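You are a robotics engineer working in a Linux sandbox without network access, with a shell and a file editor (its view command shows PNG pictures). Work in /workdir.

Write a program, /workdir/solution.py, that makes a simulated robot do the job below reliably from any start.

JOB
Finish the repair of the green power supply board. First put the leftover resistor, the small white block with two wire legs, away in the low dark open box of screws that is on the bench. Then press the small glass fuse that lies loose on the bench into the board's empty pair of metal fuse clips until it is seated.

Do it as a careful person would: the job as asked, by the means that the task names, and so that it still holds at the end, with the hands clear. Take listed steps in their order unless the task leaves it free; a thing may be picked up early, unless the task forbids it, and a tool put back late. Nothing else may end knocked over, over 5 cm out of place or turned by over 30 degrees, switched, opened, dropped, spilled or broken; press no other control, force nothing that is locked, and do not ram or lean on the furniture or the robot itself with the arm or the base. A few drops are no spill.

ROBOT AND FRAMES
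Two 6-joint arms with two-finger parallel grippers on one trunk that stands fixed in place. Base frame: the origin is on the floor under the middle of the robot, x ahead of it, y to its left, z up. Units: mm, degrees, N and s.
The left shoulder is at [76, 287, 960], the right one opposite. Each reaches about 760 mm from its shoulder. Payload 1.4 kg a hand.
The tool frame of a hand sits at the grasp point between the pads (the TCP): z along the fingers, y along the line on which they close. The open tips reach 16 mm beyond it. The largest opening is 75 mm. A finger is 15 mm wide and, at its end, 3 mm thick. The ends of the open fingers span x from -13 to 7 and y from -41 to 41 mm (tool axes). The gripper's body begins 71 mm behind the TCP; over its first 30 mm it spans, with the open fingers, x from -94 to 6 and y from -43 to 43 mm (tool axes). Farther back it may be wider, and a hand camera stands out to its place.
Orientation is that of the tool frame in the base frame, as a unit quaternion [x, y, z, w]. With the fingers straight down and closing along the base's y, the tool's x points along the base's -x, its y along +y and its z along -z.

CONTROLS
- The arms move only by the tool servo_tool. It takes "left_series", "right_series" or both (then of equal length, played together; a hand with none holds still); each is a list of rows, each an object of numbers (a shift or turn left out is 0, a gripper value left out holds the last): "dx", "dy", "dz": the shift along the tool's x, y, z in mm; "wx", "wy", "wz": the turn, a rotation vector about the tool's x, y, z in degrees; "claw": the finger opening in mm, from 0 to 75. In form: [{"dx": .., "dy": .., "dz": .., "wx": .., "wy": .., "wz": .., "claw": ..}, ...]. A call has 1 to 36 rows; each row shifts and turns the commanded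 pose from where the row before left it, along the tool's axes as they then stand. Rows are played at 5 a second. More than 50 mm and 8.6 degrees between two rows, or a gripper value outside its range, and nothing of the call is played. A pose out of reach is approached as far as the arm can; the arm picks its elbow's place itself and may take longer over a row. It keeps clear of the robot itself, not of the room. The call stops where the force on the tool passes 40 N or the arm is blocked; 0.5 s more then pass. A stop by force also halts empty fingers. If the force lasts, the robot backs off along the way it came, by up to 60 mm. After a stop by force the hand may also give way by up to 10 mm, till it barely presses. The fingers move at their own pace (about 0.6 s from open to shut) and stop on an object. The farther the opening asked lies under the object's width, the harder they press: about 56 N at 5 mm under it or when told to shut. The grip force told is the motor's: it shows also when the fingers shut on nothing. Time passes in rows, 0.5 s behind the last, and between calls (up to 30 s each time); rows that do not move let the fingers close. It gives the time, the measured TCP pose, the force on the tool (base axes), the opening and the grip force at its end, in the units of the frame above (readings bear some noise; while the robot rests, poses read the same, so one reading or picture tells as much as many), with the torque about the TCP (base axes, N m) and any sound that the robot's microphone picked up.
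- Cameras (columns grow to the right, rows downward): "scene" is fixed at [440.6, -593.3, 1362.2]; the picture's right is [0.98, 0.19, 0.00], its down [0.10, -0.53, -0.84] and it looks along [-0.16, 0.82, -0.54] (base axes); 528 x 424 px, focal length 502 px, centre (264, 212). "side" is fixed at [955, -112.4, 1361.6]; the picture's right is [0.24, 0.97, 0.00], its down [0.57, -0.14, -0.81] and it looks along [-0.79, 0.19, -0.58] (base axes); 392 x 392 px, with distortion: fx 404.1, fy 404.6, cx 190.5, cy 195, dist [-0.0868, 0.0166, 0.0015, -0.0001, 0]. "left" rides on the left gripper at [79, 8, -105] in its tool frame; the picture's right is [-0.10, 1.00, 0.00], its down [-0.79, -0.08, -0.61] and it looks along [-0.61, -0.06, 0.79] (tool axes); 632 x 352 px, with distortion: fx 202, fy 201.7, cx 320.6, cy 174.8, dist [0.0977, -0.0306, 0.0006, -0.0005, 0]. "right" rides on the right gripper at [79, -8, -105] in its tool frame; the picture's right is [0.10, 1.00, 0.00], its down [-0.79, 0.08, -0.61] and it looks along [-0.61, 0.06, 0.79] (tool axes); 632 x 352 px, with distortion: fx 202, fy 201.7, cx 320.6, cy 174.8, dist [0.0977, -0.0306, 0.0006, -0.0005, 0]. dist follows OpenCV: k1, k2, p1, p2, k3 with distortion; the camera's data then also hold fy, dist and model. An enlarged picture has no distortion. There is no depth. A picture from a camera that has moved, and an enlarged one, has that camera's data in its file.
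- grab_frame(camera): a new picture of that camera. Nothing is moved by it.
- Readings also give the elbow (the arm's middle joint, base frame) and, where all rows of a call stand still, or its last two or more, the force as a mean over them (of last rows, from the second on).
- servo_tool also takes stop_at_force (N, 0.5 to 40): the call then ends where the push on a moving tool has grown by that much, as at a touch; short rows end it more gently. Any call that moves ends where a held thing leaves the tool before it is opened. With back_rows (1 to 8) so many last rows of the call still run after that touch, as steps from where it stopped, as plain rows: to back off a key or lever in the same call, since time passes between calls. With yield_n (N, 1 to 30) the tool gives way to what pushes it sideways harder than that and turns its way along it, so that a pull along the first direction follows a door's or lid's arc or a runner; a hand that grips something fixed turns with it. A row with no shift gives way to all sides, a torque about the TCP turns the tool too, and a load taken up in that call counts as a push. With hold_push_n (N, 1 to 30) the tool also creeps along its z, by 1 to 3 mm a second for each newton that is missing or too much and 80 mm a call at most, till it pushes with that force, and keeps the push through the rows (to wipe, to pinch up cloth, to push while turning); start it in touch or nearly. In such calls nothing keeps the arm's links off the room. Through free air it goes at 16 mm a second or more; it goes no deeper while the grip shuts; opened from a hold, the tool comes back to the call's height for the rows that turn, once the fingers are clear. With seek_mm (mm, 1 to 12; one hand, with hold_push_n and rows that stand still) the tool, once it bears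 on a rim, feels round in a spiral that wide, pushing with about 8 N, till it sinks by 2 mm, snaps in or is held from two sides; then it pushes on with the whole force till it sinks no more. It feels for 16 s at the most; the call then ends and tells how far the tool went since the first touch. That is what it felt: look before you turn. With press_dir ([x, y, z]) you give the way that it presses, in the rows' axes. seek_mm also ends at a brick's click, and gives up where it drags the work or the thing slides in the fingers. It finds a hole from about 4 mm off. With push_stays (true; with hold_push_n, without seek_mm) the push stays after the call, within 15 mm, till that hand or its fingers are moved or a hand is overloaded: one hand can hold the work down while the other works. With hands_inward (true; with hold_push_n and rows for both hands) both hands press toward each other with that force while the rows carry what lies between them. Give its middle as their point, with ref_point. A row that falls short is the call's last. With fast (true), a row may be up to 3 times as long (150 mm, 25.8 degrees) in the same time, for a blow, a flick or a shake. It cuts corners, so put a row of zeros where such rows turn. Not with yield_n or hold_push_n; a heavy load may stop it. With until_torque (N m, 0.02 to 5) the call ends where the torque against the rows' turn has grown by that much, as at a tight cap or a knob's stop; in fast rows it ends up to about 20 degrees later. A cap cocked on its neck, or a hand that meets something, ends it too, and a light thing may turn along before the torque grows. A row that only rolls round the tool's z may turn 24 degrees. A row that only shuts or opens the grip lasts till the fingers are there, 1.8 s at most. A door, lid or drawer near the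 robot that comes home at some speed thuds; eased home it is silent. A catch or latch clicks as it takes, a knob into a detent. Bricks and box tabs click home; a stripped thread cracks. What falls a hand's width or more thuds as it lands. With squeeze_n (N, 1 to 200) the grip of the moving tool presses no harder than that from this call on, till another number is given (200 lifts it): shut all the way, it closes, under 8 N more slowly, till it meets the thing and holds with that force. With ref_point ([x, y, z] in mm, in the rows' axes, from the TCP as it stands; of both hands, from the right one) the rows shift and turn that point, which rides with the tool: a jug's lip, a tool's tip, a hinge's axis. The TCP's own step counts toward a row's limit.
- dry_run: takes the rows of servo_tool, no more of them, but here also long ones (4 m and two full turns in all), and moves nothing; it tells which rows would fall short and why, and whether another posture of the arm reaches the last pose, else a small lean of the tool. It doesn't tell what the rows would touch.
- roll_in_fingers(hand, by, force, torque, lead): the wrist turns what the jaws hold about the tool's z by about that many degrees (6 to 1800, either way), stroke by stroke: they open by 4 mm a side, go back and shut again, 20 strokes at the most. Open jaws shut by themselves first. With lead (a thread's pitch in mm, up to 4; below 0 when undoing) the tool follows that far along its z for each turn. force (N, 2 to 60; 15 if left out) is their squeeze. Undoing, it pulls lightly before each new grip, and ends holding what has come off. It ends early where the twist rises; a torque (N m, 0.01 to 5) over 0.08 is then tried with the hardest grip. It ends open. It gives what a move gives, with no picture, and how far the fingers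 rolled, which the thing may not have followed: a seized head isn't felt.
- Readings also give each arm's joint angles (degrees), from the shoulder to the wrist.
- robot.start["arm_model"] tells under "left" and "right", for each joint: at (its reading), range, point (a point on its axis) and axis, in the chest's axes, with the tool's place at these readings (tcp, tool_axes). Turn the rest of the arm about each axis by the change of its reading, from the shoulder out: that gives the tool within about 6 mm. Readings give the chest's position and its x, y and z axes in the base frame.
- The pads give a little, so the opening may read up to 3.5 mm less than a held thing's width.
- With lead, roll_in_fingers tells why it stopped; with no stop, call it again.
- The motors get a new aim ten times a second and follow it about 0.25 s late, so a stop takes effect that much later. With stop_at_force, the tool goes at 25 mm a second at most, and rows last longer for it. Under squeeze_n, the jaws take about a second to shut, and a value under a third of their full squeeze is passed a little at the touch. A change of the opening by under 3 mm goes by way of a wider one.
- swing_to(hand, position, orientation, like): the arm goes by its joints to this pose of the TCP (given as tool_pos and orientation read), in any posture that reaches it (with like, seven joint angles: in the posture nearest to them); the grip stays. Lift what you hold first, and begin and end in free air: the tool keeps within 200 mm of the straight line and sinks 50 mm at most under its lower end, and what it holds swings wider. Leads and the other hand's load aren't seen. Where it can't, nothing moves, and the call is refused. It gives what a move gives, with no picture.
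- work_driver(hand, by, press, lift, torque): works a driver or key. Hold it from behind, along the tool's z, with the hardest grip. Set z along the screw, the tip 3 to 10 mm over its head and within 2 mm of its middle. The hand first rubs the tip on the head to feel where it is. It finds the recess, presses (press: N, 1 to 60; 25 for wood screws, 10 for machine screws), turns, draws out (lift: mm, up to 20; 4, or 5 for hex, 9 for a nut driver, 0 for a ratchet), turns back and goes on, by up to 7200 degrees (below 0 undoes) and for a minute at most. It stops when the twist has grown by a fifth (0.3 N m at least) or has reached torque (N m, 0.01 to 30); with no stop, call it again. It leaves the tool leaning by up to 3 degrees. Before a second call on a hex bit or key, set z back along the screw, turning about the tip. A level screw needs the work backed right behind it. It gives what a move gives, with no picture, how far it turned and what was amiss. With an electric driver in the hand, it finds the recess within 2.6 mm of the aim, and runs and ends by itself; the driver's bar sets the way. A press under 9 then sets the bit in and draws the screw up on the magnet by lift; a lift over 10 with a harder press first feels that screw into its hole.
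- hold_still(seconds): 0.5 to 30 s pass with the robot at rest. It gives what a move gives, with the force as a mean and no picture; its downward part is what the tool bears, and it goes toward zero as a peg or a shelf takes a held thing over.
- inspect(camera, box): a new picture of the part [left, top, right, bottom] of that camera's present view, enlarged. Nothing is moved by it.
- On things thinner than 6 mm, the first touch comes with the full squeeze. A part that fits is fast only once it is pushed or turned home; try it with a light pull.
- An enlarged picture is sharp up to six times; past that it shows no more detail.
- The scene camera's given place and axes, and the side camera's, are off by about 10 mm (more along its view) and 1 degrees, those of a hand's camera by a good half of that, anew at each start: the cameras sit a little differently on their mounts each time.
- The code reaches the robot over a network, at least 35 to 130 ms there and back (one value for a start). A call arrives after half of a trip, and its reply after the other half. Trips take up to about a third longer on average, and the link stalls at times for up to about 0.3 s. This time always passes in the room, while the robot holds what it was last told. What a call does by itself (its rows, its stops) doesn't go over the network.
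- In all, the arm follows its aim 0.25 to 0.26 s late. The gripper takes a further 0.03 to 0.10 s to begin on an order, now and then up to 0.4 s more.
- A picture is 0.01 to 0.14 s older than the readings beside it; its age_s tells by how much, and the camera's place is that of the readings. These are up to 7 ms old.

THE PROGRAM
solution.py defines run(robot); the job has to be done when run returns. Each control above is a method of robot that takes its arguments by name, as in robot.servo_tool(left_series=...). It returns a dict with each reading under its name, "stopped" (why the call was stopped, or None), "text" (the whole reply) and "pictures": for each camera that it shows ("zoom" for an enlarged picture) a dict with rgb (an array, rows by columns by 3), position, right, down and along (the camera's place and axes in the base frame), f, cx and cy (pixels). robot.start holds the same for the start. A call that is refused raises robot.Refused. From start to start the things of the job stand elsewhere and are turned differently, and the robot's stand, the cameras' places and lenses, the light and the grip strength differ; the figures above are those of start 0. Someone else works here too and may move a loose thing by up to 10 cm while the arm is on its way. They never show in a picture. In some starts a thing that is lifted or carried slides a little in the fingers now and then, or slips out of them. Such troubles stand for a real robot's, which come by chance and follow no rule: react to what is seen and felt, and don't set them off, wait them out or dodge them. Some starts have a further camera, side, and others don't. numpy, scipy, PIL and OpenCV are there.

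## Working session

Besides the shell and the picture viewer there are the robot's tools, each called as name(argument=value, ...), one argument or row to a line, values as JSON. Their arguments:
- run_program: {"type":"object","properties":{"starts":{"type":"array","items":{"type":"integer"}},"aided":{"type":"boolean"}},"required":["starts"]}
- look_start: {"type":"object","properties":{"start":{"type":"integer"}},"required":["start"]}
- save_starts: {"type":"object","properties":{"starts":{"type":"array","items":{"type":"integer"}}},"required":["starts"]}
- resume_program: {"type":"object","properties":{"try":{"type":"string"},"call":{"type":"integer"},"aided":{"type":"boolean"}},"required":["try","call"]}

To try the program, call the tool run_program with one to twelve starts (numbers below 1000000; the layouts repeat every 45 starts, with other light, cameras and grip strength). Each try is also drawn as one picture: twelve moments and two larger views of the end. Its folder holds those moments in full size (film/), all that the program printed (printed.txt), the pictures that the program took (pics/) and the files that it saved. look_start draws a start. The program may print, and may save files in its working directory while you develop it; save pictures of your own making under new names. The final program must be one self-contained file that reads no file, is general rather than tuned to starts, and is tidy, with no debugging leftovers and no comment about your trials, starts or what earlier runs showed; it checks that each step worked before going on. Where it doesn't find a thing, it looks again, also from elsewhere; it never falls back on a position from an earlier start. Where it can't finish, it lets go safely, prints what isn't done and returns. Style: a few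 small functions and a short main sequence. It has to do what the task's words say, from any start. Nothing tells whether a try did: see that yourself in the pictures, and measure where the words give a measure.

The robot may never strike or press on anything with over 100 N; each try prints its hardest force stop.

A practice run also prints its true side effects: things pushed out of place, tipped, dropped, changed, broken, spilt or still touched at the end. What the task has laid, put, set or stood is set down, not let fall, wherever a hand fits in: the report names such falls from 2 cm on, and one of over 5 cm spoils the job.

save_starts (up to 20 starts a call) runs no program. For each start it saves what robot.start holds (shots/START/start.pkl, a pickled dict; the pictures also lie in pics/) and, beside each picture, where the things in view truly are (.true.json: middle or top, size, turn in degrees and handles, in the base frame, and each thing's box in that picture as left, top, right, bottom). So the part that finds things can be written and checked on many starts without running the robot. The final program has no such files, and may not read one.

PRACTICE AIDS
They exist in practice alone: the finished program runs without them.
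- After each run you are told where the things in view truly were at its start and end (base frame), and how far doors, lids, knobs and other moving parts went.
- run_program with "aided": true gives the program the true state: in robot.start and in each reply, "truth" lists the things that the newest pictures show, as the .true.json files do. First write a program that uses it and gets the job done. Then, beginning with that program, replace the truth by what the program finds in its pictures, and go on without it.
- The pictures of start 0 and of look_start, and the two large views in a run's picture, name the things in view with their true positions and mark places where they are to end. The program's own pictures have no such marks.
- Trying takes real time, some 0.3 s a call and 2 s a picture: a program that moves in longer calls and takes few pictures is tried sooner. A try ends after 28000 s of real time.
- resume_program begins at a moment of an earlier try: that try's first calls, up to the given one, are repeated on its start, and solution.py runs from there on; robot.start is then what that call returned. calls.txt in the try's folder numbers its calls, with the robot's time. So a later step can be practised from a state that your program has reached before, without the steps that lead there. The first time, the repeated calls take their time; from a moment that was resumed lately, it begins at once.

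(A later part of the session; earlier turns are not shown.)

run_program(
  starts=[337,339,340,341,342,344,345,346,348,349,350,352],
)

```text
start 337: the program ran to its end; ended at 178 s after 241 calls; force stops 0; side effects: none; picture: runs/067_start337/film.png
truly, at the start (base frame, mm): power resistor middle [366.0, 137.0, 784.0], turned -174.0 degrees; box of wood screws middle [504.0, 236.0, 806.0], turned 25.0 degrees; power supply board middle [481.0, -95.0, 813.0], turned -140.0 degrees; board wire middle [376.0, -118.0, 792.0]; board wire middle [374.0, -108.0, 792.0]; glass fuse middle [440.0, -230.0, 783.0], turned -90.0 degrees; fan rotor middle [485.0, -100.0, 797.0], turned to 0.0 degrees (shut 0.0, open 360.0); left bench drawer middle [531.0, 285.0, 666.0], slid to 0.0 (shut 0.0, open 300.0)
truly, at the end (base frame, mm): power resistor middle [502.0, 235.0, 787.0], turned -154.0 degrees; box of wood screws middle [504.0, 236.0, 806.0], turned 25.0 degrees; power supply board middle [481.0, -95.0, 813.0], turned -140.0 degrees; board wire middle [376.0, -118.0, 792.0]; board wire middle [374.0, -108.0, 792.0]; glass fuse middle [442.0, -70.0, 819.0], turned -140.0 degrees; fan rotor middle [485.0, -100.0, 797.0], turned to -0.0 degrees (shut 0.0, open 360.0); right bench drawer middle [531.0, -425.0, 666.0], slid to 0.0 (shut 0.0, open 300.0)
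truly, parts that move: fan rotor turns from 0 (shut) to 360 (open) degrees: 0 at the start, 0 to 0 on the way, -0 at the end; left bench drawer slides from 0 (shut) to 300 (open) mm: 0 at the start, 0 to 0 on the way, 0 at the end; right bench drawer slides from 0 (shut) to 300 (open) mm: 0 at the start, 0 to 0 on the way, 0 at the end; air heat knob turns from 0 (shut) to 270 (open) degrees: 0 at the start, 0 to 0 on the way, 0 at the end; air switch turns from -12 (shut) to 12 (open) degrees: -12 at the start, -12 to -12 on the way, -12 at the end; air flow knob turns from 0 (shut) to 270 (open) degrees: 135 at the start, 135 to 135 on the way, 135 at the end; iron heat knob turns from 0 (shut) to 270 (open) degrees: 0 at the start, 0 to 0 on the way, 0 at the end
Done.

start 339: the program ran to its end; ended at 178 s after 240 calls; force stops 0; side effects: none; picture: runs/067_start339/film.png
truly, at the start (base frame, mm): power resistor middle [432.0, 201.0, 784.0], turned 81.0 degrees; box of wood screws middle [560.0, 135.0, 806.0], turned -54.0 degrees; power supply board middle [481.0, -34.0, 813.0], turned -167.0 degrees; glass fuse middle [440.0, -180.0, 783.0], turned -90.0 degrees; board wire middle [378.0, -8.0, 792.0]; board wire middle [380.0, 1.0, 792.0]; fan rotor middle [483.0, -40.0, 797.0], turned to -0.0 degrees (shut 0.0, open 360.0)
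truly, at the end (base frame, mm): power resistor middle [560.0, 134.0, 787.0], turned 125.0 degrees; box of wood screws middle [560.0, 135.0, 806.0], turned -54.0 degrees; power supply board middle [481.0, -34.0, 813.0], turned -167.0 degrees; right bench drawer middle [531.0, -375.0, 666.0], slid to 0.0 (shut 0.0, open 300.0)
truly, parts that move: fan rotor turns from 0 (shut) to 360 (open) degrees: -0 at the start, -0 to -0 on the way, -0 at the end; right bench drawer slides from 0 (shut) to 300 (open) mm: 0 at the start, 0 to 0 on the way, 0 at the end; left bench drawer slides from 0 (shut) to 300 (open) mm: 0 at the start, 0 to 0 on the way, 0 at the end; air heat knob turns from 0 (shut) to 270 (open) degrees: 0 at the start, 0 to 0 on the way, 0 at the end; air flow knob turns from 0 (shut) to 270 (open) degrees: 135 at the start, 135 to 135 on the way, 135 at the end; iron heat knob turns from 0 (shut) to 270 (open) degrees: 0 at the start, 0 to 0 on the way, 0 at the end; air switch turns from -12 (shut) to 12 (open) degrees: -12 at the start, -12 to -12 on the way, -12 at the end; iron switch turns from -12 (shut) to 12 (open) degrees: -12 at the start, -12 to -12 on the way, -12 at the end
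Done.

start 340: the program ran to its end; ended at 186 s after 263 calls; force stops 0; side effects: none; picture: runs/067_start340/film.png
truly, at the start (base frame, mm): power resistor middle [389.0, -21.0, 784.0], turned -53.0 degrees; box of wood screws middle [492.0, 240.0, 806.0], turned 57.0 degrees; power supply board middle [556.0, -58.0, 813.0], turned 92.0 degrees; glass fuse middle [440.0, -230.0, 783.0], turned -90.0 degrees; fan rotor middle [550.0, -58.0, 797.0], turned to 0.0 degrees (shut 0.0, open 360.0); board wire middle [603.0, 38.0, 792.0]; board wire middle [611.0, 34.0, 792.0]
truly, at the end (base frame, mm): power resistor middle [488.0, 236.0, 787.0], turned 58.0 degrees; box of wood screws middle [492.0, 240.0, 806.0], turned 57.0 degrees; power supply board middle [556.0, -58.0, 813.0], turned 92.0 degrees; right bench drawer middle [531.0, -425.0, 666.0], slid to 0.0 (shut 0.0, open 300.0)
truly, parts that move: fan rotor turns from 0 (shut) to 360 (open) degrees: 0 at the start, -0.1 to 0 on the way, -0.1 at the end; right bench drawer slides from 0 (shut) to 300 (open) mm: 0 at the start, 0 to 0 on the way, 0 at the end; left bench drawer slides from 0 (shut) to 300 (open) mm: 0 at the start, 0 to 0 on the way, 0 at the end; air heat knob turns from 0 (shut) to 270 (open) degrees: 0 at the start, 0 to 0 on the way, 0 at the end; air flow knob turns from 0 (shut) to 270 (open) degrees: 135 at the start, 135 to 135 on the way, 135 at the end; iron heat knob turns from 0 (shut) to 270 (open) degrees: 0 at the start, 0 to 0 on the way, 0 at the end; alcohol spray bottle trigger turns from 0 (shut) to 20 (open) degrees: -0 at the start, -0 to -0 on the way, -0 at the end
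Done.

start 341: the program ran to its end; ended at 185 s after 237 calls; force stops 0; side effects: none; picture: runs/067_start341/film.png
truly, at the start (base frame, mm): power resistor middle [413.0, 180.0, 784.0], turned -169.0 degrees; box of wood screws middle [593.0, 167.0, 806.0], turned -26.0 degrees; power supply board middle [442.0, -64.0, 813.0], turned 19.0 degrees; fan rotor middle [440.0, -58.0, 797.0], turned to -0.0 degrees (shut 0.0, open 360.0); board wire middle [546.0, -88.0, 792.0]; board wire middle [547.0, -79.0, 792.0]
truly, at the end (base frame, mm): power resistor middle [600.0, 164.0, 787.0], turned 156.0 degrees; box of wood screws middle [593.0, 167.0, 806.0], turned -26.0 degrees; power supply board middle [442.0, -64.0, 813.0], turned 19.0 degrees; glass fuse middle [470.0, -100.0, 819.0], turned -160.0 degrees; right bench drawer middle [531.0, -375.0, 666.0], slid to 0.0 (shut 0.0, open 300.0); fan rotor middle [440.0, -58.0, 797.0], turned to -0.0 degrees (shut 0.0, open 360.0); left bench drawer middle [531.0, 335.0, 666.0], slid to 0.0 (shut 0.0, open 300.0)
truly, parts that move: fan rotor turns from 0 (shut) to 360 (open) degrees: -0 at the start, -0 to -0 on the way, -0 at the end; right bench drawer slides from 0 (shut) to 300 (open) mm: 0 at the start, 0 to 0 on the way, 0 at the end; left bench drawer slides from 0 (shut) to 300 (open) mm: 0 at the start, 0 to 0 on the way, 0 at the end; air heat knob turns from 0 (shut) to 270 (open) degrees: 0 at the start, 0 to 0 on the way, 0 at the end; air flow knob turns from 0 (shut) to 270 (open) degrees: 135 at the start, 135 to 135 on the way, 135 at the end; iron heat knob turns from 0 (shut) to 270 (open) degrees: 0 at the start, 0 to 0 on the way, 0 at the end; air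 switch turns from -12 (shut) to 12 (open) degrees: -12 at the start, -12 to -12 on the way, -12 at the end; alcohol spray bottle trigger turns from 0 (shut) to 20 (open) degrees: -0 at the start, -0 to -0 on the way, -0 at the end
Done.

start 342: the program ran to its end; ended at 191 s after 266 calls; force stops 0; side effects: none; picture: runs/067_start342/film.png
truly, at the start (base frame, mm): power resistor middle [327.0, 99.0, 784.0], turned 56.0 degrees; box of wood screws middle [414.0, 249.0, 806.0], turned 136.0 degrees; power supply board middle [401.0, -50.0, 813.0], turned -17.0 degrees; fan rotor middle [402.0, -44.0, 797.0], turned to -0.0 degrees (shut 0.0, open 360.0); glass fuse middle [390.0, -180.0, 783.0], turned -90.0 degrees; board wire middle [470.0, -132.0, 792.0]; board wire middle [476.0, -125.0, 792.0]
truly, at the end (base frame, mm): power resistor middle [408.0, 250.0, 787.0], turned 135.0 degrees; box of wood screws middle [413.0, 248.0, 806.0], turned 137.0 degrees; power supply board middle [401.0, -50.0, 813.0], turned -17.0 degrees; glass fuse middle [401.0, -96.0, 819.0], turned 163.0 degrees; board wire middle [470.0, -132.0, 792.0]; board wire middle [476.0, -125.0, 792.0]; right bench drawer middle [481.0, -375.0, 666.0], slid to 0.0 (shut 0.0, open 300.0); left bench drawer middle [481.0, 335.0, 666.0], slid to 0.0 (shut 0.0, open 300.0); fan rotor middle [402.0, -44.0, 797.0], turned to -0.0 degrees (shut 0.0, open 360.0)
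truly, parts that move: fan rotor turns from 0 (shut) to 360 (open) degrees: -0 at the start, -0 to -0 on the way, -0 at the end; right bench drawer slides from 0 (shut) to 300 (open) mm: 0 at the start, 0 to 0 on the way, 0 at the end; left bench drawer slides from 0 (shut) to 300 (open) mm: 0 at the start, 0 to 0 on the way, 0 at the end; range dial turns from 0 (shut) to 324 (open) degrees: 252 at the start, 252 to 252 on the way, 252 at the end; air heat knob turns from 0 (shut) to 270 (open) degrees: 0 at the start, 0 to 0 on the way, 0 at the end; air flow knob turns from 0 (shut) to 270 (open) degrees: 135 at the start, 135 to 135 on the way, 135 at the end; iron heat knob turns from 0 (shut) to 270 (open) degrees: 0 at the start, 0 to 0 on the way, 0 at the end
Done.

start 344: the program ran to its end; ended at 181 s after 228 calls; force stops 0; side effects: none; picture: runs/067_start344/film.png
truly, at the start (base frame, mm): power resistor middle [373.0, 208.0, 784.0], turned 179.0 degrees; box of wood screws middle [552.0, 139.0, 806.0], turned 44.0 degrees; power supply board middle [497.0, -54.0, 813.0], turned -173.0 degrees; board wire middle [397.0, -17.0, 792.0]; board wire middle [400.0, -8.0, 792.0]; glass fuse middle [440.0, -180.0, 783.0], turned -90.0 degrees; fan rotor middle [498.0, -60.0, 797.0], turned to -0.0 degrees (shut 0.0, open 360.0)
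truly, at the end (base frame, mm): power resistor middle [552.0, 133.0, 787.0], turned -135.0 degrees; box of wood screws middle [552.0, 139.0, 806.0], turned 44.0 degrees; power supply board middle [497.0, -54.0, 813.0], turned -173.0 degrees; right bench drawer middle [531.0, -375.0, 666.0], slid to 0.0 (shut 0.0, open 300.0)
truly, parts that move: fan rotor turns from 0 (shut) to 360 (open) degrees: -0 at the start, -0 to -0 on the way, 0 at the end; right bench drawer slides from 0 (shut) to 300 (open) mm: 0 at the start, 0 to 0 on the way, 0 at the end; left bench drawer slides from 0 (shut) to 300 (open) mm: 0 at the start, 0 to 0 on the way, 0 at the end; air heat knob turns from 0 (shut) to 270 (open) degrees: 0 at the start, 0 to 0 on the way, 0 at the end; air flow knob turns from 0 (shut) to 270 (open) degrees: 135 at the start, 135 to 135 on the way, 135 at the end; air switch turns from -12 (shut) to 12 (open) degrees: -12 at the start, -12 to -12 on the way, -12 at the end; iron switch turns from -12 (shut) to 12 (open) degrees: -12 at the start, -12 to -12 on the way, -12 at the end; iron heat knob turns from 0 (shut) to 270 (open) degrees: 0 at the start, 0 to 0 on the way, 0 at the end
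Done.

start 345: the program ran to its end; ended at 180 s after 242 calls; force stops 0; side effects: none; picture: runs/067_start345/film.png
truly, at the start (base frame, mm): power resistor middle [361.0, 224.0, 784.0], turned -134.0 degrees; box of wood screws middle [512.0, 219.0, 806.0], turned 167.0 degrees; power supply board middle [403.0, -57.0, 813.0], turned 83.0 degrees; fan rotor middle [397.0, -56.0, 797.0], turned to -0.0 degrees (shut 0.0, open 360.0); glass fuse middle [440.0, -180.0, 783.0], turned -90.0 degrees; board wire middle [464.0, 31.0, 792.0]; board wire middle [472.0, 25.0, 792.0]
truly, at the end (base frame, mm): power resistor middle [511.0, 218.0, 787.0], turned 168.0 degrees; box of wood screws middle [512.0, 219.0, 806.0], turned 167.0 degrees; power supply board middle [403.0, -57.0, 813.0], turned 83.0 degrees; fan rotor middle [397.0, -56.0, 797.0], turned to -0.0 degrees (shut 0.0, open 360.0); glass fuse middle [448.0, -49.0, 819.0], turned -97.0 degrees; right bench drawer middle [531.0, -375.0, 666.0], slid to 0.0 (shut 0.0, open 300.0)
truly, parts that move: fan rotor turns from 0 (shut) to 360 (open) degrees: -0 at the start, -0 to -0 on the way, -0 at the end; right bench drawer slides from 0 (shut) to 300 (open) mm: 0 at the start, 0 to 0 on the way, 0 at the end; left bench drawer slides from 0 (shut) to 300 (open) mm: 0 at the start, 0 to 0 on the way, 0 at the end; air heat knob turns from 0 (shut) to 270 (open) degrees: 0 at the start, 0 to 0 on the way, 0 at the end; iron heat knob turns from 0 (shut) to 270 (open) degrees: 0 at the start, 0 to 0 on the way, 0 at the end
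Done.

start 346: the program ran to its end; ended at 168 s after 231 calls; force stops 0; side effects: none; picture: runs/067_start346/film.png
truly, at the start (base frame, mm): power resistor middle [376.0, -40.0, 784.0], turned 87.0 degrees; box of wood screws middle [576.0, 75.0, 806.0], turned 39.0 degrees; power supply board middle [488.0, -107.0, 814.0], turned -73.0 degrees; board wire middle [519.0, -173.0, 792.0]; fan rotor middle [494.0, -106.0, 797.0], turned to -0.0 degrees (shut 0.0, open 360.0)
truly, at the end (base frame, mm): power resistor middle [580.0, 72.0, 787.0], turned -138.0 degrees; box of wood screws middle [576.0, 75.0, 806.0], turned 39.0 degrees; power supply board middle [488.0, -107.0, 814.0], turned -73.0 degrees; glass fuse middle [450.0, -134.0, 820.0], turned -73.0 degrees; board wire middle [519.0, -173.0, 791.0]; fan rotor middle [494.0, -106.0, 797.0], turned to 0.0 degrees (shut 0.0, open 360.0); right bench drawer middle [531.0, -425.0, 666.0], slid to 0.0 (shut 0.0, open 300.0)
truly, parts that move: fan rotor turns from 0 (shut) to 360 (open) degrees: -0 at the start, -0 to -0 on the way, 0 at the end; right bench drawer slides from 0 (shut) to 300 (open) mm: 0 at the start, 0 to 0 on the way, 0 at the end; left bench drawer slides from 0 (shut) to 300 (open) mm: 0 at the start, 0 to 0 on the way, 0 at the end; range dial turns from 0 (shut) to 324 (open) degrees: 252 at the start, 252 to 252 on the way, 252 at the end; air heat knob turns from 0 (shut) to 270 (open) degrees: 0 at the start, 0 to 0 on the way, 0 at the end; air flow knob turns from 0 (shut) to 270 (open) degrees: 135 at the start, 135 to 135 on the way, 135 at the end; iron heat knob turns from 0 (shut) to 270 (open) degrees: 0 at the start, 0 to 0 on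 the way, 0 at the end; air switch turns from -12 (shut) to 12 (open) degrees: -12 at the start, -12 to -12 on the way, -12 at the end
Done.

start 348: the program ran to its end; ended at 218 s after 296 calls; force stops 0; side effects: none; picture: runs/067_start348/film.png
truly, at the start (base frame, mm): power resistor middle [359.0, 227.0, 784.0], turned -10.0 degrees; box of wood screws middle [516.0, 226.0, 806.0], turned -22.0 degrees; power supply board middle [497.0, -57.0, 813.0], turned 64.0 degrees; glass fuse middle [390.0, -180.0, 783.0], turned -90.0 degrees; fan rotor middle [492.0, -54.0, 797.0], turned to -0.0 degrees (shut 0.0, open 360.0); board wire middle [581.0, 8.0, 790.0]; board wire middle [587.0, 1.0, 790.0]; left bench drawer middle [481.0, 335.0, 666.0], slid to 0.0 (shut 0.0, open 300.0)
truly, at the end (base frame, mm): power resistor middle [513.0, 225.0, 787.0], turned -22.0 degrees; box of wood screws middle [516.0, 226.0, 806.0], turned -22.0 degrees; power supply board middle [497.0, -57.0, 813.0], turned 64.0 degrees; right bench drawer middle [481.0, -375.0, 666.0], slid to 0.0 (shut 0.0, open 300.0); left bench drawer middle [481.0, 335.0, 666.0], slid to 0.0 (shut 0.0, open 300.0)
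truly, parts that move: fan rotor turns from 0 (shut) to 360 (open) degrees: -0 at the start, -0 to -0 on the way, -0 at the end; left bench drawer slides from 0 (shut) to 300 (open) mm: 0 at the start, 0 to 0 on the way, 0 at the end; right bench drawer slides from 0 (shut) to 300 (open) mm: 0 at the start, 0 to 0 on the way, 0 at the end; range dial turns from 0 (shut) to 324 (open) degrees: 252 at the start, 252 to 252 on the way, 252 at the end; air heat knob turns from 0 (shut) to 270 (open) degrees: 0 at the start, 0 to 0 on the way, 0 at the end; air flow knob turns from 0 (shut) to 270 (open) degrees: 135 at the start, 135 to 135 on the way, 135 at the end; iron switch turns from -12 (shut) to 12 (open) degrees: -12 at the start, -12 to -12 on the way, -12 at the end; iron heat knob turns from 0 (shut) to 270 (open) degrees: 0 at the start, 0 to 0 on the way, 0 at the end
Done.

start 349: the program ran to its end; ended at 178 s after 256 calls; force stops 0; side effects: none; picture: runs/067_start349/film.png
truly, at the start (base frame, mm): power resistor middle [455.0, 166.0, 784.0], turned -60.0 degrees; box of wood screws middle [507.0, 322.0, 806.0], turned -166.0 degrees; power supply board middle [518.0, 6.0, 813.0], turned 107.0 degrees; fan rotor middle [512.0, 5.0, 797.0], turned to -0.0 degrees (shut 0.0, open 360.0); board wire middle [536.0, 112.0, 792.0]; board wire middle [546.0, 110.0, 792.0]
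truly, at the end (base frame, mm): power resistor middle [506.0, 319.0, 787.0], turned 14.0 degrees; box of wood screws middle [507.0, 322.0, 806.0], turned -166.0 degrees; power supply board middle [518.0, 6.0, 813.0], turned 107.0 degrees
truly, parts that move: fan rotor turns from 0 (shut) to 360 (open) degrees: -0 at the start, -0 to -0 on the way, -0 at the end; left bench drawer slides from 0 (shut) to 300 (open) mm: 0 at the start, 0 to 0 on the way, 0 at the end; air heat knob turns from 0 (shut) to 270 (open) degrees: 0 at the start, 0 to 0 on the way, 0 at the end; right bench drawer slides from 0 (shut) to 300 (open) mm: 0 at the start, 0 to 0 on the way, 0 at the end
Done.

start 350: the program ran to its end; ended at 185 s after 271 calls; force stops 0; side effects: none; picture: runs/067_start350/film.png
truly, at the start (base frame, mm): power resistor middle [405.0, 212.0, 784.0], turned 116.0 degrees; box of wood screws middle [503.0, 228.0, 806.0], turned 13.0 degrees; power supply board middle [556.0, -38.0, 813.0], turned -139.0 degrees; board wire middle [450.0, -53.0, 792.0]; board wire middle [452.0, -62.0, 792.0]; glass fuse middle [490.0, -180.0, 783.0], turned -90.0 degrees; fan rotor middle [560.0, -43.0, 797.0], turned to -0.0 degrees (shut 0.0, open 360.0)
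truly, at the end (base frame, mm): power resistor middle [500.0, 226.0, 787.0], turned -167.0 degrees; box of wood screws middle [503.0, 228.0, 806.0], turned 13.0 degrees; power supply board middle [556.0, -38.0, 813.0], turned -139.0 degrees; board wire middle [452.0, -62.0, 792.0]
truly, parts that move: fan rotor turns from 0 (shut) to 360 (open) degrees: -0 at the start, -0 to -0 on the way, 0 at the end; left bench drawer slides from 0 (shut) to 300 (open) mm: 0 at the start, 0 to 0 on the way, 0 at the end; air heat knob turns from 0 (shut) to 270 (open) degrees: 0 at the start, 0 to 0 on the way, 0 at the end; air switch turns from -12 (shut) to 12 (open) degrees: -12 at the start, -12 to -12 on the way, -12 at the end; right bench drawer slides from 0 (shut) to 300 (open) mm: 0 at the start, 0 to 0 on the way, 0 at the end; iron switch turns from -12 (shut) to 12 (open) degrees: -12 at the start, -12 to -12 on the way, -12 at the end
Done.

start 352: the program ran to its end; ended at 170 s after 238 calls; force stops 0; side effects: none; picture: runs/067_start352/film.png
truly, at the start (base frame, mm): power resistor middle [397.0, 200.0, 784.0], turned -61.0 degrees; box of wood screws middle [537.0, 152.0, 806.0], turned -145.0 degrees; power supply board middle [463.0, -26.0, 813.0], turned -125.0 degrees; board wire middle [364.0, -67.0, 792.0]; board wire middle [369.0, -76.0, 792.0]; fan rotor middle [468.0, -30.0, 797.0], turned to 0.0 degrees (shut 0.0, open 360.0)
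truly, at the end (base frame, mm): power resistor middle [540.0, 151.0, 787.0], turned 34.0 degrees; box of wood screws middle [537.0, 152.0, 806.0], turned -145.0 degrees; power supply board middle [463.0, -26.0, 813.0], turned -125.0 degrees; board wire middle [369.0, -76.0, 792.0]; board wire middle [364.0, -67.0, 792.0]; right bench drawer middle [531.0, -375.0, 666.0], slid to 0.0 (shut 0.0, open 300.0)
truly, parts that move: fan rotor turns from 0 (shut) to 360 (open) degrees: 0 at the start, 0 to 0 on the way, -0 at the end; right bench drawer slides from 0 (shut) to 300 (open) mm: 0 at the start, 0 to 0 on the way, 0 at the end; left bench drawer slides from 0 (shut) to 300 (open) mm: 0 at the start, 0 to 0 on the way, 0 at the end; air flow knob turns from 0 (shut) to 270 (open) degrees: 135 at the start, 135 to 135 on the way, 135 at the end; iron heat knob turns from 0 (shut) to 270 (open) degrees: 0 at the start, 0 to 0 on the way, 0 at the end; air heat knob turns from 0 (shut) to 270 (open) degrees: 0 at the start, 0 to 0 on the way, 0 at the end; air switch turns from -12 (shut) to 12 (open) degrees: -12 at the start, -12 to -12 on the way, -12 at the end; iron switch turns from -12 (shut) to 12 (open) degrees: -12 at the start, -12 to -12 on the way, -12 at the end
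Done.
```

run_program(
  starts=[353,354,355,357,358,316,359,361,50123,777001,123456,909091],
)

```text
start 353: the program ran to its end; ended at 185 s after 242 calls; force stops 0; side effects: none; picture: runs/068_start353/film.png
truly, at the start (base frame, mm): power resistor middle [351.0, 81.0, 784.0], turned -71.0 degrees; box of wood screws middle [536.0, 167.0, 806.0], turned -174.0 degrees; power supply board middle [505.0, -7.0, 813.0], turned -7.0 degrees; glass fuse middle [440.0, -130.0, 783.0], turned -90.0 degrees; fan rotor middle [506.0, -1.0, 797.0], turned to -0.0 degrees (shut 0.0, open 360.0); board wire middle [588.0, -75.0, 792.0]; board wire middle [593.0, -67.0, 792.0]
truly, at the end (base frame, mm): power resistor middle [536.0, 166.0, 787.0], turned 6.0 degrees; box of wood screws middle [536.0, 167.0, 806.0], turned -174.0 degrees; power supply board middle [505.0, -7.0, 813.0], turned -7.0 degrees; left bench drawer middle [531.0, 385.0, 666.0], slid to 0.0 (shut 0.0, open 300.0); right bench drawer middle [531.0, -325.0, 666.0], slid to 0.0 (shut 0.0, open 300.0)
truly, parts that move: fan rotor turns from 0 (shut) to 360 (open) degrees: -0 at the start, -0 to -0 on the way, -0 at the end; left bench drawer slides from 0 (shut) to 300 (open) mm: 0 at the start, 0 to 0 on the way, 0 at the end; air heat knob turns from 0 (shut) to 270 (open) degrees: 0 at the start, 0 to 0 on the way, 0 at the end; air flow knob turns from 0 (shut) to 270 (open) degrees: 135 at the start, 135 to 135 on the way, 135 at the end; iron switch turns from -12 (shut) to 12 (open) degrees: -12 at the start, -12 to -12 on the way, -12 at the end; iron heat knob turns from 0 (shut) to 270 (open) degrees: 0 at the start, 0 to 0 on the way, 0 at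 the end; right bench drawer slides from 0 (shut) to 300 (open) mm: 0 at the start, 0 to 0 on the way, 0 at the end; alcohol spray bottle trigger turns from 0 (shut) to 20 (open) degrees: -0 at the start, -0 to -0 on the way, -0 at the end
Done.

start 354: the program ran to its end; ended at 165 s after 234 calls; force stops 0; side effects: none; picture: runs/068_start354/film.png
truly, at the start (base frame, mm): power resistor middle [416.0, 225.0, 784.0], turned 46.0 degrees; box of wood screws middle [585.0, 253.0, 806.0], turned 157.0 degrees; power supply board middle [431.0, -57.0, 813.0], turned -155.0 degrees; board wire middle [329.0, -57.0, 781.0]; board wire middle [328.0, -48.0, 782.0]; fan rotor middle [433.0, -62.0, 797.0], turned to -0.0 degrees (shut 0.0, open 360.0); glass fuse middle [440.0, -180.0, 783.0], turned -90.0 degrees
truly, at the end (base frame, mm): power resistor middle [590.0, 251.0, 787.0], turned -21.0 degrees; box of wood screws middle [585.0, 253.0, 806.0], turned 157.0 degrees; power supply board middle [431.0, -57.0, 813.0], turned -155.0 degrees; board wire middle [329.0, -57.0, 781.0]; board wire middle [328.0, -48.0, 782.0]; fan rotor middle [433.0, -62.0, 797.0], turned to -0.0 degrees (shut 0.0, open 360.0); right bench drawer middle [531.0, -375.0, 666.0], slid to 0.0 (shut 0.0, open 300.0); glass fuse middle [399.0, -23.0, 819.0], turned -155.0 degrees
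truly, parts that move: fan rotor turns from 0 (shut) to 360 (open) degrees: -0 at the start, -0 to -0 on the way, -0 at the end; right bench drawer slides from 0 (shut) to 300 (open) mm: 0 at the start, 0 to 0 on the way, 0 at the end; left bench drawer slides from 0 (shut) to 300 (open) mm: 0 at the start, 0 to 0 on the way, 0 at the end; air heat knob turns from 0 (shut) to 270 (open) degrees: 0 at the start, 0 to 0 on the way, 0 at the end; air switch turns from -12 (shut) to 12 (open) degrees: -12 at the start, -12 to -12 on the way, -12 at the end; air flow knob turns from 0 (shut) to 270 (open) degrees: 135 at the start, 135 to 135 on the way, 135 at the end; iron switch turns from -12 (shut) to 12 (open) degrees: -12 at the start, -12 to -12 on the way, -12 at the end; iron heat knob turns from 0 (shut) to 270 (open) degrees: 0 at the start, 0 to 0 on the way, 0 at the end
Done.

start 355: the program ran to its end; ended at 390 s after 544 calls; force stops 0; side effects: none; picture: runs/068_start355/film.png
truly, at the start (base frame, mm): power resistor middle [412.0, 104.0, 784.0], turned 4.0 degrees; box of wood screws middle [559.0, 266.0, 806.0], turned 166.0 degrees; power supply board middle [537.0, 68.0, 813.0], turned -91.0 degrees; board wire middle [478.0, -21.0, 792.0]; board wire middle [486.0, -26.0, 792.0]; fan rotor middle [543.0, 68.0, 797.0], turned to -0.0 degrees (shut 0.0, open 360.0)
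truly, at the end (base frame, mm): power resistor middle [558.0, 265.0, 787.0], turned -14.0 degrees; box of wood screws middle [559.0, 266.0, 806.0], turned 166.0 degrees; power supply board middle [539.0, 68.0, 813.0], turned -92.0 degrees; right bench drawer middle [531.0, -375.0, 666.0], slid to 0.0 (shut 0.0, open 300.0); left bench drawer middle [531.0, 335.0, 666.0], slid to 0.0 (shut 0.0, open 300.0)
truly, parts that move: fan rotor turns from 0 (shut) to 360 (open) degrees: -0 at the start, -0.1 to 0.6 on the way, 0.5 at the end; right bench drawer slides from 0 (shut) to 300 (open) mm: 0 at the start, 0 to 0 on the way, 0 at the end; left bench drawer slides from 0 (shut) to 300 (open) mm: 0 at the start, 0 to 0 on the way, 0 at the end; air heat knob turns from 0 (shut) to 270 (open) degrees: 0 at the start, 0 to 0 on the way, 0 at the end; air flow knob turns from 0 (shut) to 270 (open) degrees: 135 at the start, 135 to 135 on the way, 135 at the end; air switch turns from -12 (shut) to 12 (open) degrees: -12 at the start, -12 to -12 on the way, -12 at the end
The clips did not snap; taking the fuse out again.
Trying again, as the fuse does not come out of the clips.
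Done.

start 357: the program ran to its end; ended at 163 s after 217 calls; force stops 0; side effects: none; picture: runs/068_start357/film.png
truly, at the start (base frame, mm): power resistor middle [421.0, 242.0, 784.0], turned -88.0 degrees; box of wood screws middle [604.0, 207.0, 806.0], turned 18.0 degrees; power supply board middle [469.0, -16.0, 813.0], turned 121.0 degrees; board wire middle [462.0, 91.0, 792.0]; board wire middle [471.0, 91.0, 792.0]; fan rotor middle [464.0, -19.0, 797.0], turned to -0.0 degrees (shut 0.0, open 360.0); glass fuse middle [490.0, -180.0, 783.0], turned -90.0 degrees
truly, at the end (base frame, mm): power resistor middle [607.0, 207.0, 787.0], turned 18.0 degrees; box of wood screws middle [604.0, 207.0, 806.0], turned 18.0 degrees; power supply board middle [469.0, -16.0, 813.0], turned 121.0 degrees; board wire middle [462.0, 91.0, 792.0]; board wire middle [471.0, 91.0, 792.0]
truly, parts that move: fan rotor turns from 0 (shut) to 360 (open) degrees: -0 at the start, -0 to -0 on the way, 0 at the end; left bench drawer slides from 0 (shut) to 300 (open) mm: 0 at the start, 0 to 0 on the way, 0 at the end; air heat knob turns from 0 (shut) to 270 (open) degrees: 0 at the start, 0 to 0 on the way, 0 at the end; air flow knob turns from 0 (shut) to 270 (open) degrees: 135 at the start, 135 to 135 on the way, 135 at the end; air switch turns from -12 (shut) to 12 (open) degrees: -12 at the start, -12 to -12 on the way, -12 at the end; iron switch turns from -12 (shut) to 12 (open) degrees: -12 at the start, -12 to -12 on the way, -12 at the end; right bench drawer slides from 0 (shut) to 300 (open) mm: 0 at the start, 0 to 0 on the way, 0 at the end
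Done.

start 358: the program ran to its end; ended at 177 s after 238 calls; force stops 0; side effects: none; picture: runs/068_start358/film.png
truly, at the start (base frame, mm): power resistor middle [388.0, 73.0, 784.0], turned 114.0 degrees; box of wood screws middle [477.0, 161.0, 806.0], turned -59.0 degrees; power supply board middle [510.0, -51.0, 813.0], turned -170.0 degrees; glass fuse middle [390.0, -230.0, 783.0], turned -90.0 degrees; board wire middle [408.0, -20.0, 792.0]; board wire middle [410.0, -11.0, 792.0]; fan rotor middle [511.0, -57.0, 797.0], turned to -0.0 degrees (shut 0.0, open 360.0); air gun hose middle [677.0, -156.0, 811.0]
truly, at the end (base frame, mm): power resistor middle [475.0, 165.0, 787.0], turned 121.0 degrees; box of wood screws middle [477.0, 161.0, 806.0], turned -59.0 degrees; power supply board middle [510.0, -51.0, 813.0], turned -170.0 degrees; right bench drawer middle [481.0, -425.0, 666.0], slid to 0.0 (shut 0.0, open 300.0); left bench drawer middle [481.0, 285.0, 666.0], slid to 0.0 (shut 0.0, open 300.0)
truly, parts that move: fan rotor turns from 0 (shut) to 360 (open) degrees: -0 at the start, -0 to -0 on the way, 0 at the end; right bench drawer slides from 0 (shut) to 300 (open) mm: 0 at the start, 0 to 0 on the way, 0 at the end; left bench drawer slides from 0 (shut) to 300 (open) mm: 0 at the start, 0 to 0 on the way, 0 at the end; range dial turns from 0 (shut) to 324 (open) degrees: 252 at the start, 252 to 252 on the way, 252 at the end; air heat knob turns from 0 (shut) to 270 (open) degrees: 0 at the start, 0 to 0 on the way, 0 at the end; air switch turns from -12 (shut) to 12 (open) degrees: -12 at the start, -12 to -12 on the way, -12 at the end; iron switch turns from -12 (shut) to 12 (open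) degrees: -12 at the start, -12 to -12 on the way, -12 at the end; alcohol spray bottle trigger turns from 0 (shut) to 20 (open) degrees: -0 at the start, -0 to -0 on the way, -0 at the end
Done.

start 316: the program ran to its end; ended at 2207 s after 2936 calls; force stops 0; side effects: none; picture: runs/068_start316/film.png
truly, at the start (base frame, mm): power resistor middle [424.0, 61.0, 784.0], turned 142.0 degrees; box of wood screws middle [579.0, 188.0, 806.0], turned -82.0 degrees; power supply board middle [587.0, -22.0, 813.0], turned 55.0 degrees; fan rotor middle [582.0, -18.0, 797.0], turned to -0.0 degrees (shut 0.0, open 360.0)
truly, at the end (base frame, mm): power resistor middle [578.0, 186.0, 787.0], turned 97.0 degrees; box of wood screws middle [578.0, 188.0, 806.0], turned -81.0 degrees; power supply board middle [587.0, -24.0, 813.0], turned 54.0 degrees
truly, parts that move: fan rotor turns from 0 (shut) to 360 (open) degrees: -0 at the start, -0 to 0.6 on the way, 0.6 at the end; left bench drawer slides from 0 (shut) to 300 (open) mm: 0 at the start, 0 to 0 on the way, 0 at the end; air heat knob turns from 0 (shut) to 270 (open) degrees: 0 at the start, 0 to 0 on the way, 0 at the end; air flow knob turns from 0 (shut) to 270 (open) degrees: 135 at the start, 135 to 135 on the way, 135 at the end; iron heat knob turns from 0 (shut) to 270 (open) degrees: 0 at the start, 0 to 0 on the way, 0 at the end; air switch turns from -12 (shut) to 12 (open) degrees: -12 at the start, -12 to -12 on the way, -12 at the end; iron switch turns from -12 (shut) to 12 (open) degrees: -12 at the start, -12 to -12 on the way, -12 at the end; right bench drawer slides from 0 (shut) to 300 (open) mm: 0 at the start, 0 to 0 on the way, 0 at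 the end
The clips did not snap; taking the fuse out again.
The clips did not snap; taking the fuse out again.
The clips did not snap; taking the fuse out again.
The clips did not snap; taking the fuse out again.
The clips did not snap; taking the fuse out again.
The clips did not snap; taking the fuse out again.
The clips did not snap; taking the fuse out again.
The clips did not snap; taking the fuse out again.
The clips did not snap; taking the fuse out again.
Done.

start 359: the program ran to its end; ended at 173 s after 255 calls; force stops 0; side effects: none; picture: runs/068_start359/film.png
truly, at the start (base frame, mm): power resistor middle [436.0, 206.0, 784.0], turned 150.0 degrees; box of wood screws middle [423.0, 99.0, 806.0], turned 111.0 degrees; power supply board middle [471.0, -113.0, 813.0], turned -73.0 degrees; board wire middle [442.0, -217.0, 792.0]; board wire middle [451.0, -218.0, 792.0]; fan rotor middle [477.0, -112.0, 797.0], turned to -0.0 degrees (shut 0.0, open 360.0)
truly, at the end (base frame, mm): power resistor middle [423.0, 102.0, 787.0], turned 111.0 degrees; box of wood screws middle [423.0, 99.0, 806.0], turned 111.0 degrees; power supply board middle [471.0, -113.0, 813.0], turned -73.0 degrees; board wire middle [442.0, -217.0, 792.0]; board wire middle [451.0, -218.0, 792.0]; glass fuse middle [433.0, -140.0, 819.0], turned -73.0 degrees; fan rotor middle [477.0, -112.0, 797.0], turned to -0.0 degrees (shut 0.0, open 360.0)
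truly, parts that move: fan rotor turns from 0 (shut) to 360 (open) degrees: -0 at the start, -0 to -0 on the way, -0 at the end; left bench drawer slides from 0 (shut) to 300 (open) mm: 0 at the start, 0 to 0 on the way, 0 at the end; right bench drawer slides from 0 (shut) to 300 (open) mm: 0 at the start, 0 to 0 on the way, 0 at the end; air flow knob turns from 0 (shut) to 270 (open) degrees: 135 at the start, 135 to 135 on the way, 135 at the end; iron heat knob turns from 0 (shut) to 270 (open) degrees: 0 at the start, 0 to 0 on the way, 0 at the end; air heat knob turns from 0 (shut) to 270 (open) degrees: 0 at the start, 0 to 0 on the way, 0 at the end; iron switch turns from -12 (shut) to 12 (open) degrees: -12 at the start, -12 to -12 on the way, -12 at the end
Done.

start 361: the program ran to its end; ended at 322 s after 437 calls; force stops 0; side effects: none; picture: runs/068_start361/film.png
truly, at the start (base frame, mm): power resistor middle [424.0, 61.0, 784.0], turned 142.0 degrees; box of wood screws middle [579.0, 188.0, 806.0], turned -82.0 degrees; power supply board middle [587.0, -22.0, 813.0], turned 55.0 degrees; fan rotor middle [582.0, -18.0, 797.0], turned to -0.0 degrees (shut 0.0, open 360.0)
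truly, at the end (base frame, mm): power resistor middle [579.0, 188.0, 787.0], turned 100.0 degrees; box of wood screws middle [578.0, 188.0, 806.0], turned -81.0 degrees; power supply board middle [586.0, -22.0, 813.0], turned 55.0 degrees
truly, parts that move: fan rotor turns from 0 (shut) to 360 (open) degrees: -0 at the start, -0.1 to -0 on the way, -0.1 at the end; left bench drawer slides from 0 (shut) to 300 (open) mm: 0 at the start, 0 to 0 on the way, 0 at the end; air flow knob turns from 0 (shut) to 270 (open) degrees: 135 at the start, 135 to 135 on the way, 135 at the end; air heat knob turns from 0 (shut) to 270 (open) degrees: 0 at the start, 0 to 0 on the way, 0 at the end; air switch turns from -12 (shut) to 12 (open) degrees: -12 at the start, -12 to -12 on the way, -12 at the end; iron switch turns from -12 (shut) to 12 (open) degrees: -12 at the start, -12 to -12 on the way, -12 at the end; iron heat knob turns from 0 (shut) to 270 (open) degrees: 0 at the start, 0 to 0 on the way, 0 at the end; right bench drawer slides from 0 (shut) to 300 (open) mm: 0 at the start, 0 to 0 on the way, 0 at the end
The clips did not snap; taking the fuse out again.
Done.

start 50123: the program ran to its end; ended at 186 s after 239 calls; force stops 0; side effects: none; picture: runs/068_start50123/film.png
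truly, at the start (base frame, mm): power resistor middle [351.0, 81.0, 784.0], turned -71.0 degrees; box of wood screws middle [536.0, 167.0, 806.0], turned -174.0 degrees; power supply board middle [505.0, -7.0, 813.0], turned -7.0 degrees; glass fuse middle [440.0, -130.0, 783.0], turned -90.0 degrees; fan rotor middle [506.0, -1.0, 797.0], turned to -0.0 degrees (shut 0.0, open 360.0); board wire middle [588.0, -75.0, 792.0]; board wire middle [593.0, -67.0, 792.0]
truly, at the end (base frame, mm): power resistor middle [530.0, 168.0, 787.0], turned 6.0 degrees; box of wood screws middle [536.0, 167.0, 806.0], turned -174.0 degrees; power supply board middle [505.0, -7.0, 813.0], turned -7.0 degrees; left bench drawer middle [531.0, 385.0, 666.0], slid to 0.0 (shut 0.0, open 300.0)
truly, parts that move: fan rotor turns from 0 (shut) to 360 (open) degrees: -0 at the start, -0 to -0 on the way, 0 at the end; left bench drawer slides from 0 (shut) to 300 (open) mm: 0 at the start, 0 to 0 on the way, 0 at the end; air heat knob turns from 0 (shut) to 270 (open) degrees: 0 at the start, 0 to 0 on the way, 0 at the end; air flow knob turns from 0 (shut) to 270 (open) degrees: 135 at the start, 135 to 135 on the way, 135 at the end; iron heat knob turns from 0 (shut) to 270 (open) degrees: 0 at the start, 0 to 0 on the way, 0 at the end; air switch turns from -12 (shut) to 12 (open) degrees: -12 at the start, -12 to -12 on the way, -12 at the end; iron switch turns from -12 (shut) to 12 (open) degrees: -12 at the start, -12 to -12 on the way, -12 at the end; right bench drawer slides from 0 (shut) to 300 (open) mm: 0 at the start, 0 to 0 on the way, 0 at the end
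Done.

start 777001: the program ran to its end; ended at 176 s after 240 calls; force stops 0; side effects: none; picture: runs/068_start777001/film.png
truly, at the start (base frame, mm): power resistor middle [376.0, -40.0, 784.0], turned 87.0 degrees; box of wood screws middle [576.0, 75.0, 806.0], turned 39.0 degrees; power supply board middle [488.0, -107.0, 814.0], turned -73.0 degrees; fan rotor middle [494.0, -106.0, 797.0], turned to -0.0 degrees (shut 0.0, open 360.0); board wire middle [519.0, -173.0, 792.0]; board wire middle [520.0, -174.0, 791.0]; left bench drawer middle [531.0, 285.0, 666.0], slid to 0.0 (shut 0.0, open 300.0)
truly, at the end (base frame, mm): power resistor middle [582.0, 76.0, 787.0], turned -140.0 degrees; box of wood screws middle [575.0, 75.0, 806.0], turned 39.0 degrees; power supply board middle [488.0, -107.0, 814.0], turned -73.0 degrees; glass fuse middle [450.0, -134.0, 820.0], turned -72.0 degrees; board wire middle [519.0, -173.0, 791.0]; board wire middle [520.0, -174.0, 790.0]; fan rotor middle [494.0, -106.0, 797.0], turned to 0.0 degrees (shut 0.0, open 360.0); right bench drawer middle [531.0, -425.0, 666.0], slid to 0.0 (shut 0.0, open 300.0)
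truly, parts that move: fan rotor turns from 0 (shut) to 360 (open) degrees: -0 at the start, -0 to -0 on the way, 0 at the end; left bench drawer slides from 0 (shut) to 300 (open) mm: 0 at the start, 0 to 0 on the way, 0 at the end; right bench drawer slides from 0 (shut) to 300 (open) mm: 0 at the start, 0 to 0 on the way, 0 at the end; range dial turns from 0 (shut) to 324 (open) degrees: 252 at the start, 252 to 252 on the way, 252 at the end; air heat knob turns from 0 (shut) to 270 (open) degrees: 0 at the start, 0 to 0 on the way, 0 at the end; air flow knob turns from 0 (shut) to 270 (open) degrees: 135 at the start, 135 to 135 on the way, 135 at the end; iron heat knob turns from 0 (shut) to 270 (open) degrees: 0 at the start, 0 to 0 on the way, 0 at the end; air switch turns from -12 (shut) to 12 (open) degrees: -12 at the start, -12 to -12 on the way, -12 at the end
Done.

start 123456: the program ran to its end; ended at 177 s after 245 calls; force stops 0; side effects: none; picture: runs/068_start123456/film.png
truly, at the start (base frame, mm): power resistor middle [329.0, 281.0, 784.0], turned 78.0 degrees; box of wood screws middle [542.0, 257.0, 806.0], turned -34.0 degrees; power supply board middle [451.0, -18.0, 813.0], turned 70.0 degrees; glass fuse middle [390.0, -180.0, 783.0], turned -90.0 degrees; fan rotor middle [445.0, -16.0, 797.0], turned to 0.0 degrees (shut 0.0, open 360.0); board wire middle [530.0, 54.0, 792.0]; board wire middle [536.0, 47.0, 792.0]; left bench drawer middle [481.0, 335.0, 666.0], slid to 0.0 (shut 0.0, open 300.0)
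truly, at the end (base frame, mm): power resistor middle [545.0, 255.0, 787.0], turned -35.0 degrees; box of wood screws middle [542.0, 257.0, 806.0], turned -34.0 degrees; power supply board middle [451.0, -18.0, 813.0], turned 70.0 degrees; left bench drawer middle [481.0, 335.0, 666.0], slid to 0.0 (shut 0.0, open 300.0); right bench drawer middle [481.0, -375.0, 666.0], slid to 0.0 (shut 0.0, open 300.0)
truly, parts that move: fan rotor turns from 0 (shut) to 360 (open) degrees: 0 at the start, 0 to 0 on the way, 0 at the end; left bench drawer slides from 0 (shut) to 300 (open) mm: 0 at the start, 0 to 0 on the way, 0 at the end; right bench drawer slides from 0 (shut) to 300 (open) mm: 0 at the start, 0 to 0 on the way, 0 at the end; range dial turns from 0 (shut) to 324 (open) degrees: 252 at the start, 252 to 252 on the way, 252 at the end; air heat knob turns from 0 (shut) to 270 (open) degrees: 0 at the start, 0 to 0 on the way, 0 at the end; air flow knob turns from 0 (shut) to 270 (open) degrees: 135 at the start, 135 to 135 on the way, 135 at the end; iron heat knob turns from 0 (shut) to 270 (open) degrees: 0 at the start, 0 to 0 on the way, 0 at the end; iron switch turns from -12 (shut) to 12 (open) degrees: -12 at the start, -12 to -12 on the way, -12 at the end
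Done.

start 909091: the program ran to its end; ended at 3960 s after 5247 calls; force stops 0; side effects: none; picture: runs/068_start909091/film.png
truly, at the start (base frame, mm): power resistor middle [424.0, 61.0, 784.0], turned 142.0 degrees; box of wood screws middle [579.0, 188.0, 806.0], turned -82.0 degrees; power supply board middle [587.0, -22.0, 813.0], turned 55.0 degrees; fan rotor middle [582.0, -18.0, 797.0], turned to -0.0 degrees (shut 0.0, open 360.0)
truly, at the end (base frame, mm): power resistor middle [576.0, 190.0, 787.0], turned 96.0 degrees; box of wood screws middle [578.0, 188.0, 806.0], turned -81.0 degrees; power supply board middle [587.0, -22.0, 813.0], turned 55.0 degrees
truly, parts that move: fan rotor turns from 0 (shut) to 360 (open) degrees: -0 at the start, -0 to 0.4 on the way, 0.2 at the end; left bench drawer slides from 0 (shut) to 300 (open) mm: 0 at the start, 0 to 0 on the way, 0 at the end; air heat knob turns from 0 (shut) to 270 (open) degrees: 0 at the start, 0 to 0 on the way, 0 at the end; air switch turns from -12 (shut) to 12 (open) degrees: -12 at the start, -12 to -12 on the way, -12 at the end; air flow knob turns from 0 (shut) to 270 (open) degrees: 135 at the start, 135 to 135 on the way, 135 at the end; iron switch turns from -12 (shut) to 12 (open) degrees: -12 at the start, -12 to -12 on the way, -12 at the end; right bench drawer slides from 0 (shut) to 300 (open) mm: 0 at the start, 0 to 0 on the way, 0 at the end; alcohol spray bottle trigger turns from 0 (shut) to 20 (open) degrees: -0 at the start, -0 to -0 on the way, -0 at the end
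The clips did not snap; taking the fuse out again.
The clips did not snap; taking the fuse out again.
The clips did not snap; taking the fuse out again.
The clips did not snap; taking the fuse out again.
The clips did not snap; taking the fuse out again.
The clips did not snap; taking the fuse out again.
The clips did not snap; taking the fuse out again.
The clips did not snap; taking the fuse out again.
The clips did not snap; taking the fuse out again.
The clips did not snap; taking the fuse out again.
The clips did not snap; taking the fuse out again.
The clips did not snap; taking the fuse out again.
The clips did not snap; taking the fuse out again.
The clips did not snap; taking the fuse out again.
The clips did not snap; taking the fuse out again.
The clips did not snap; taking the fuse out again.
The clips did not snap; taking the fuse out again.
Done.
```

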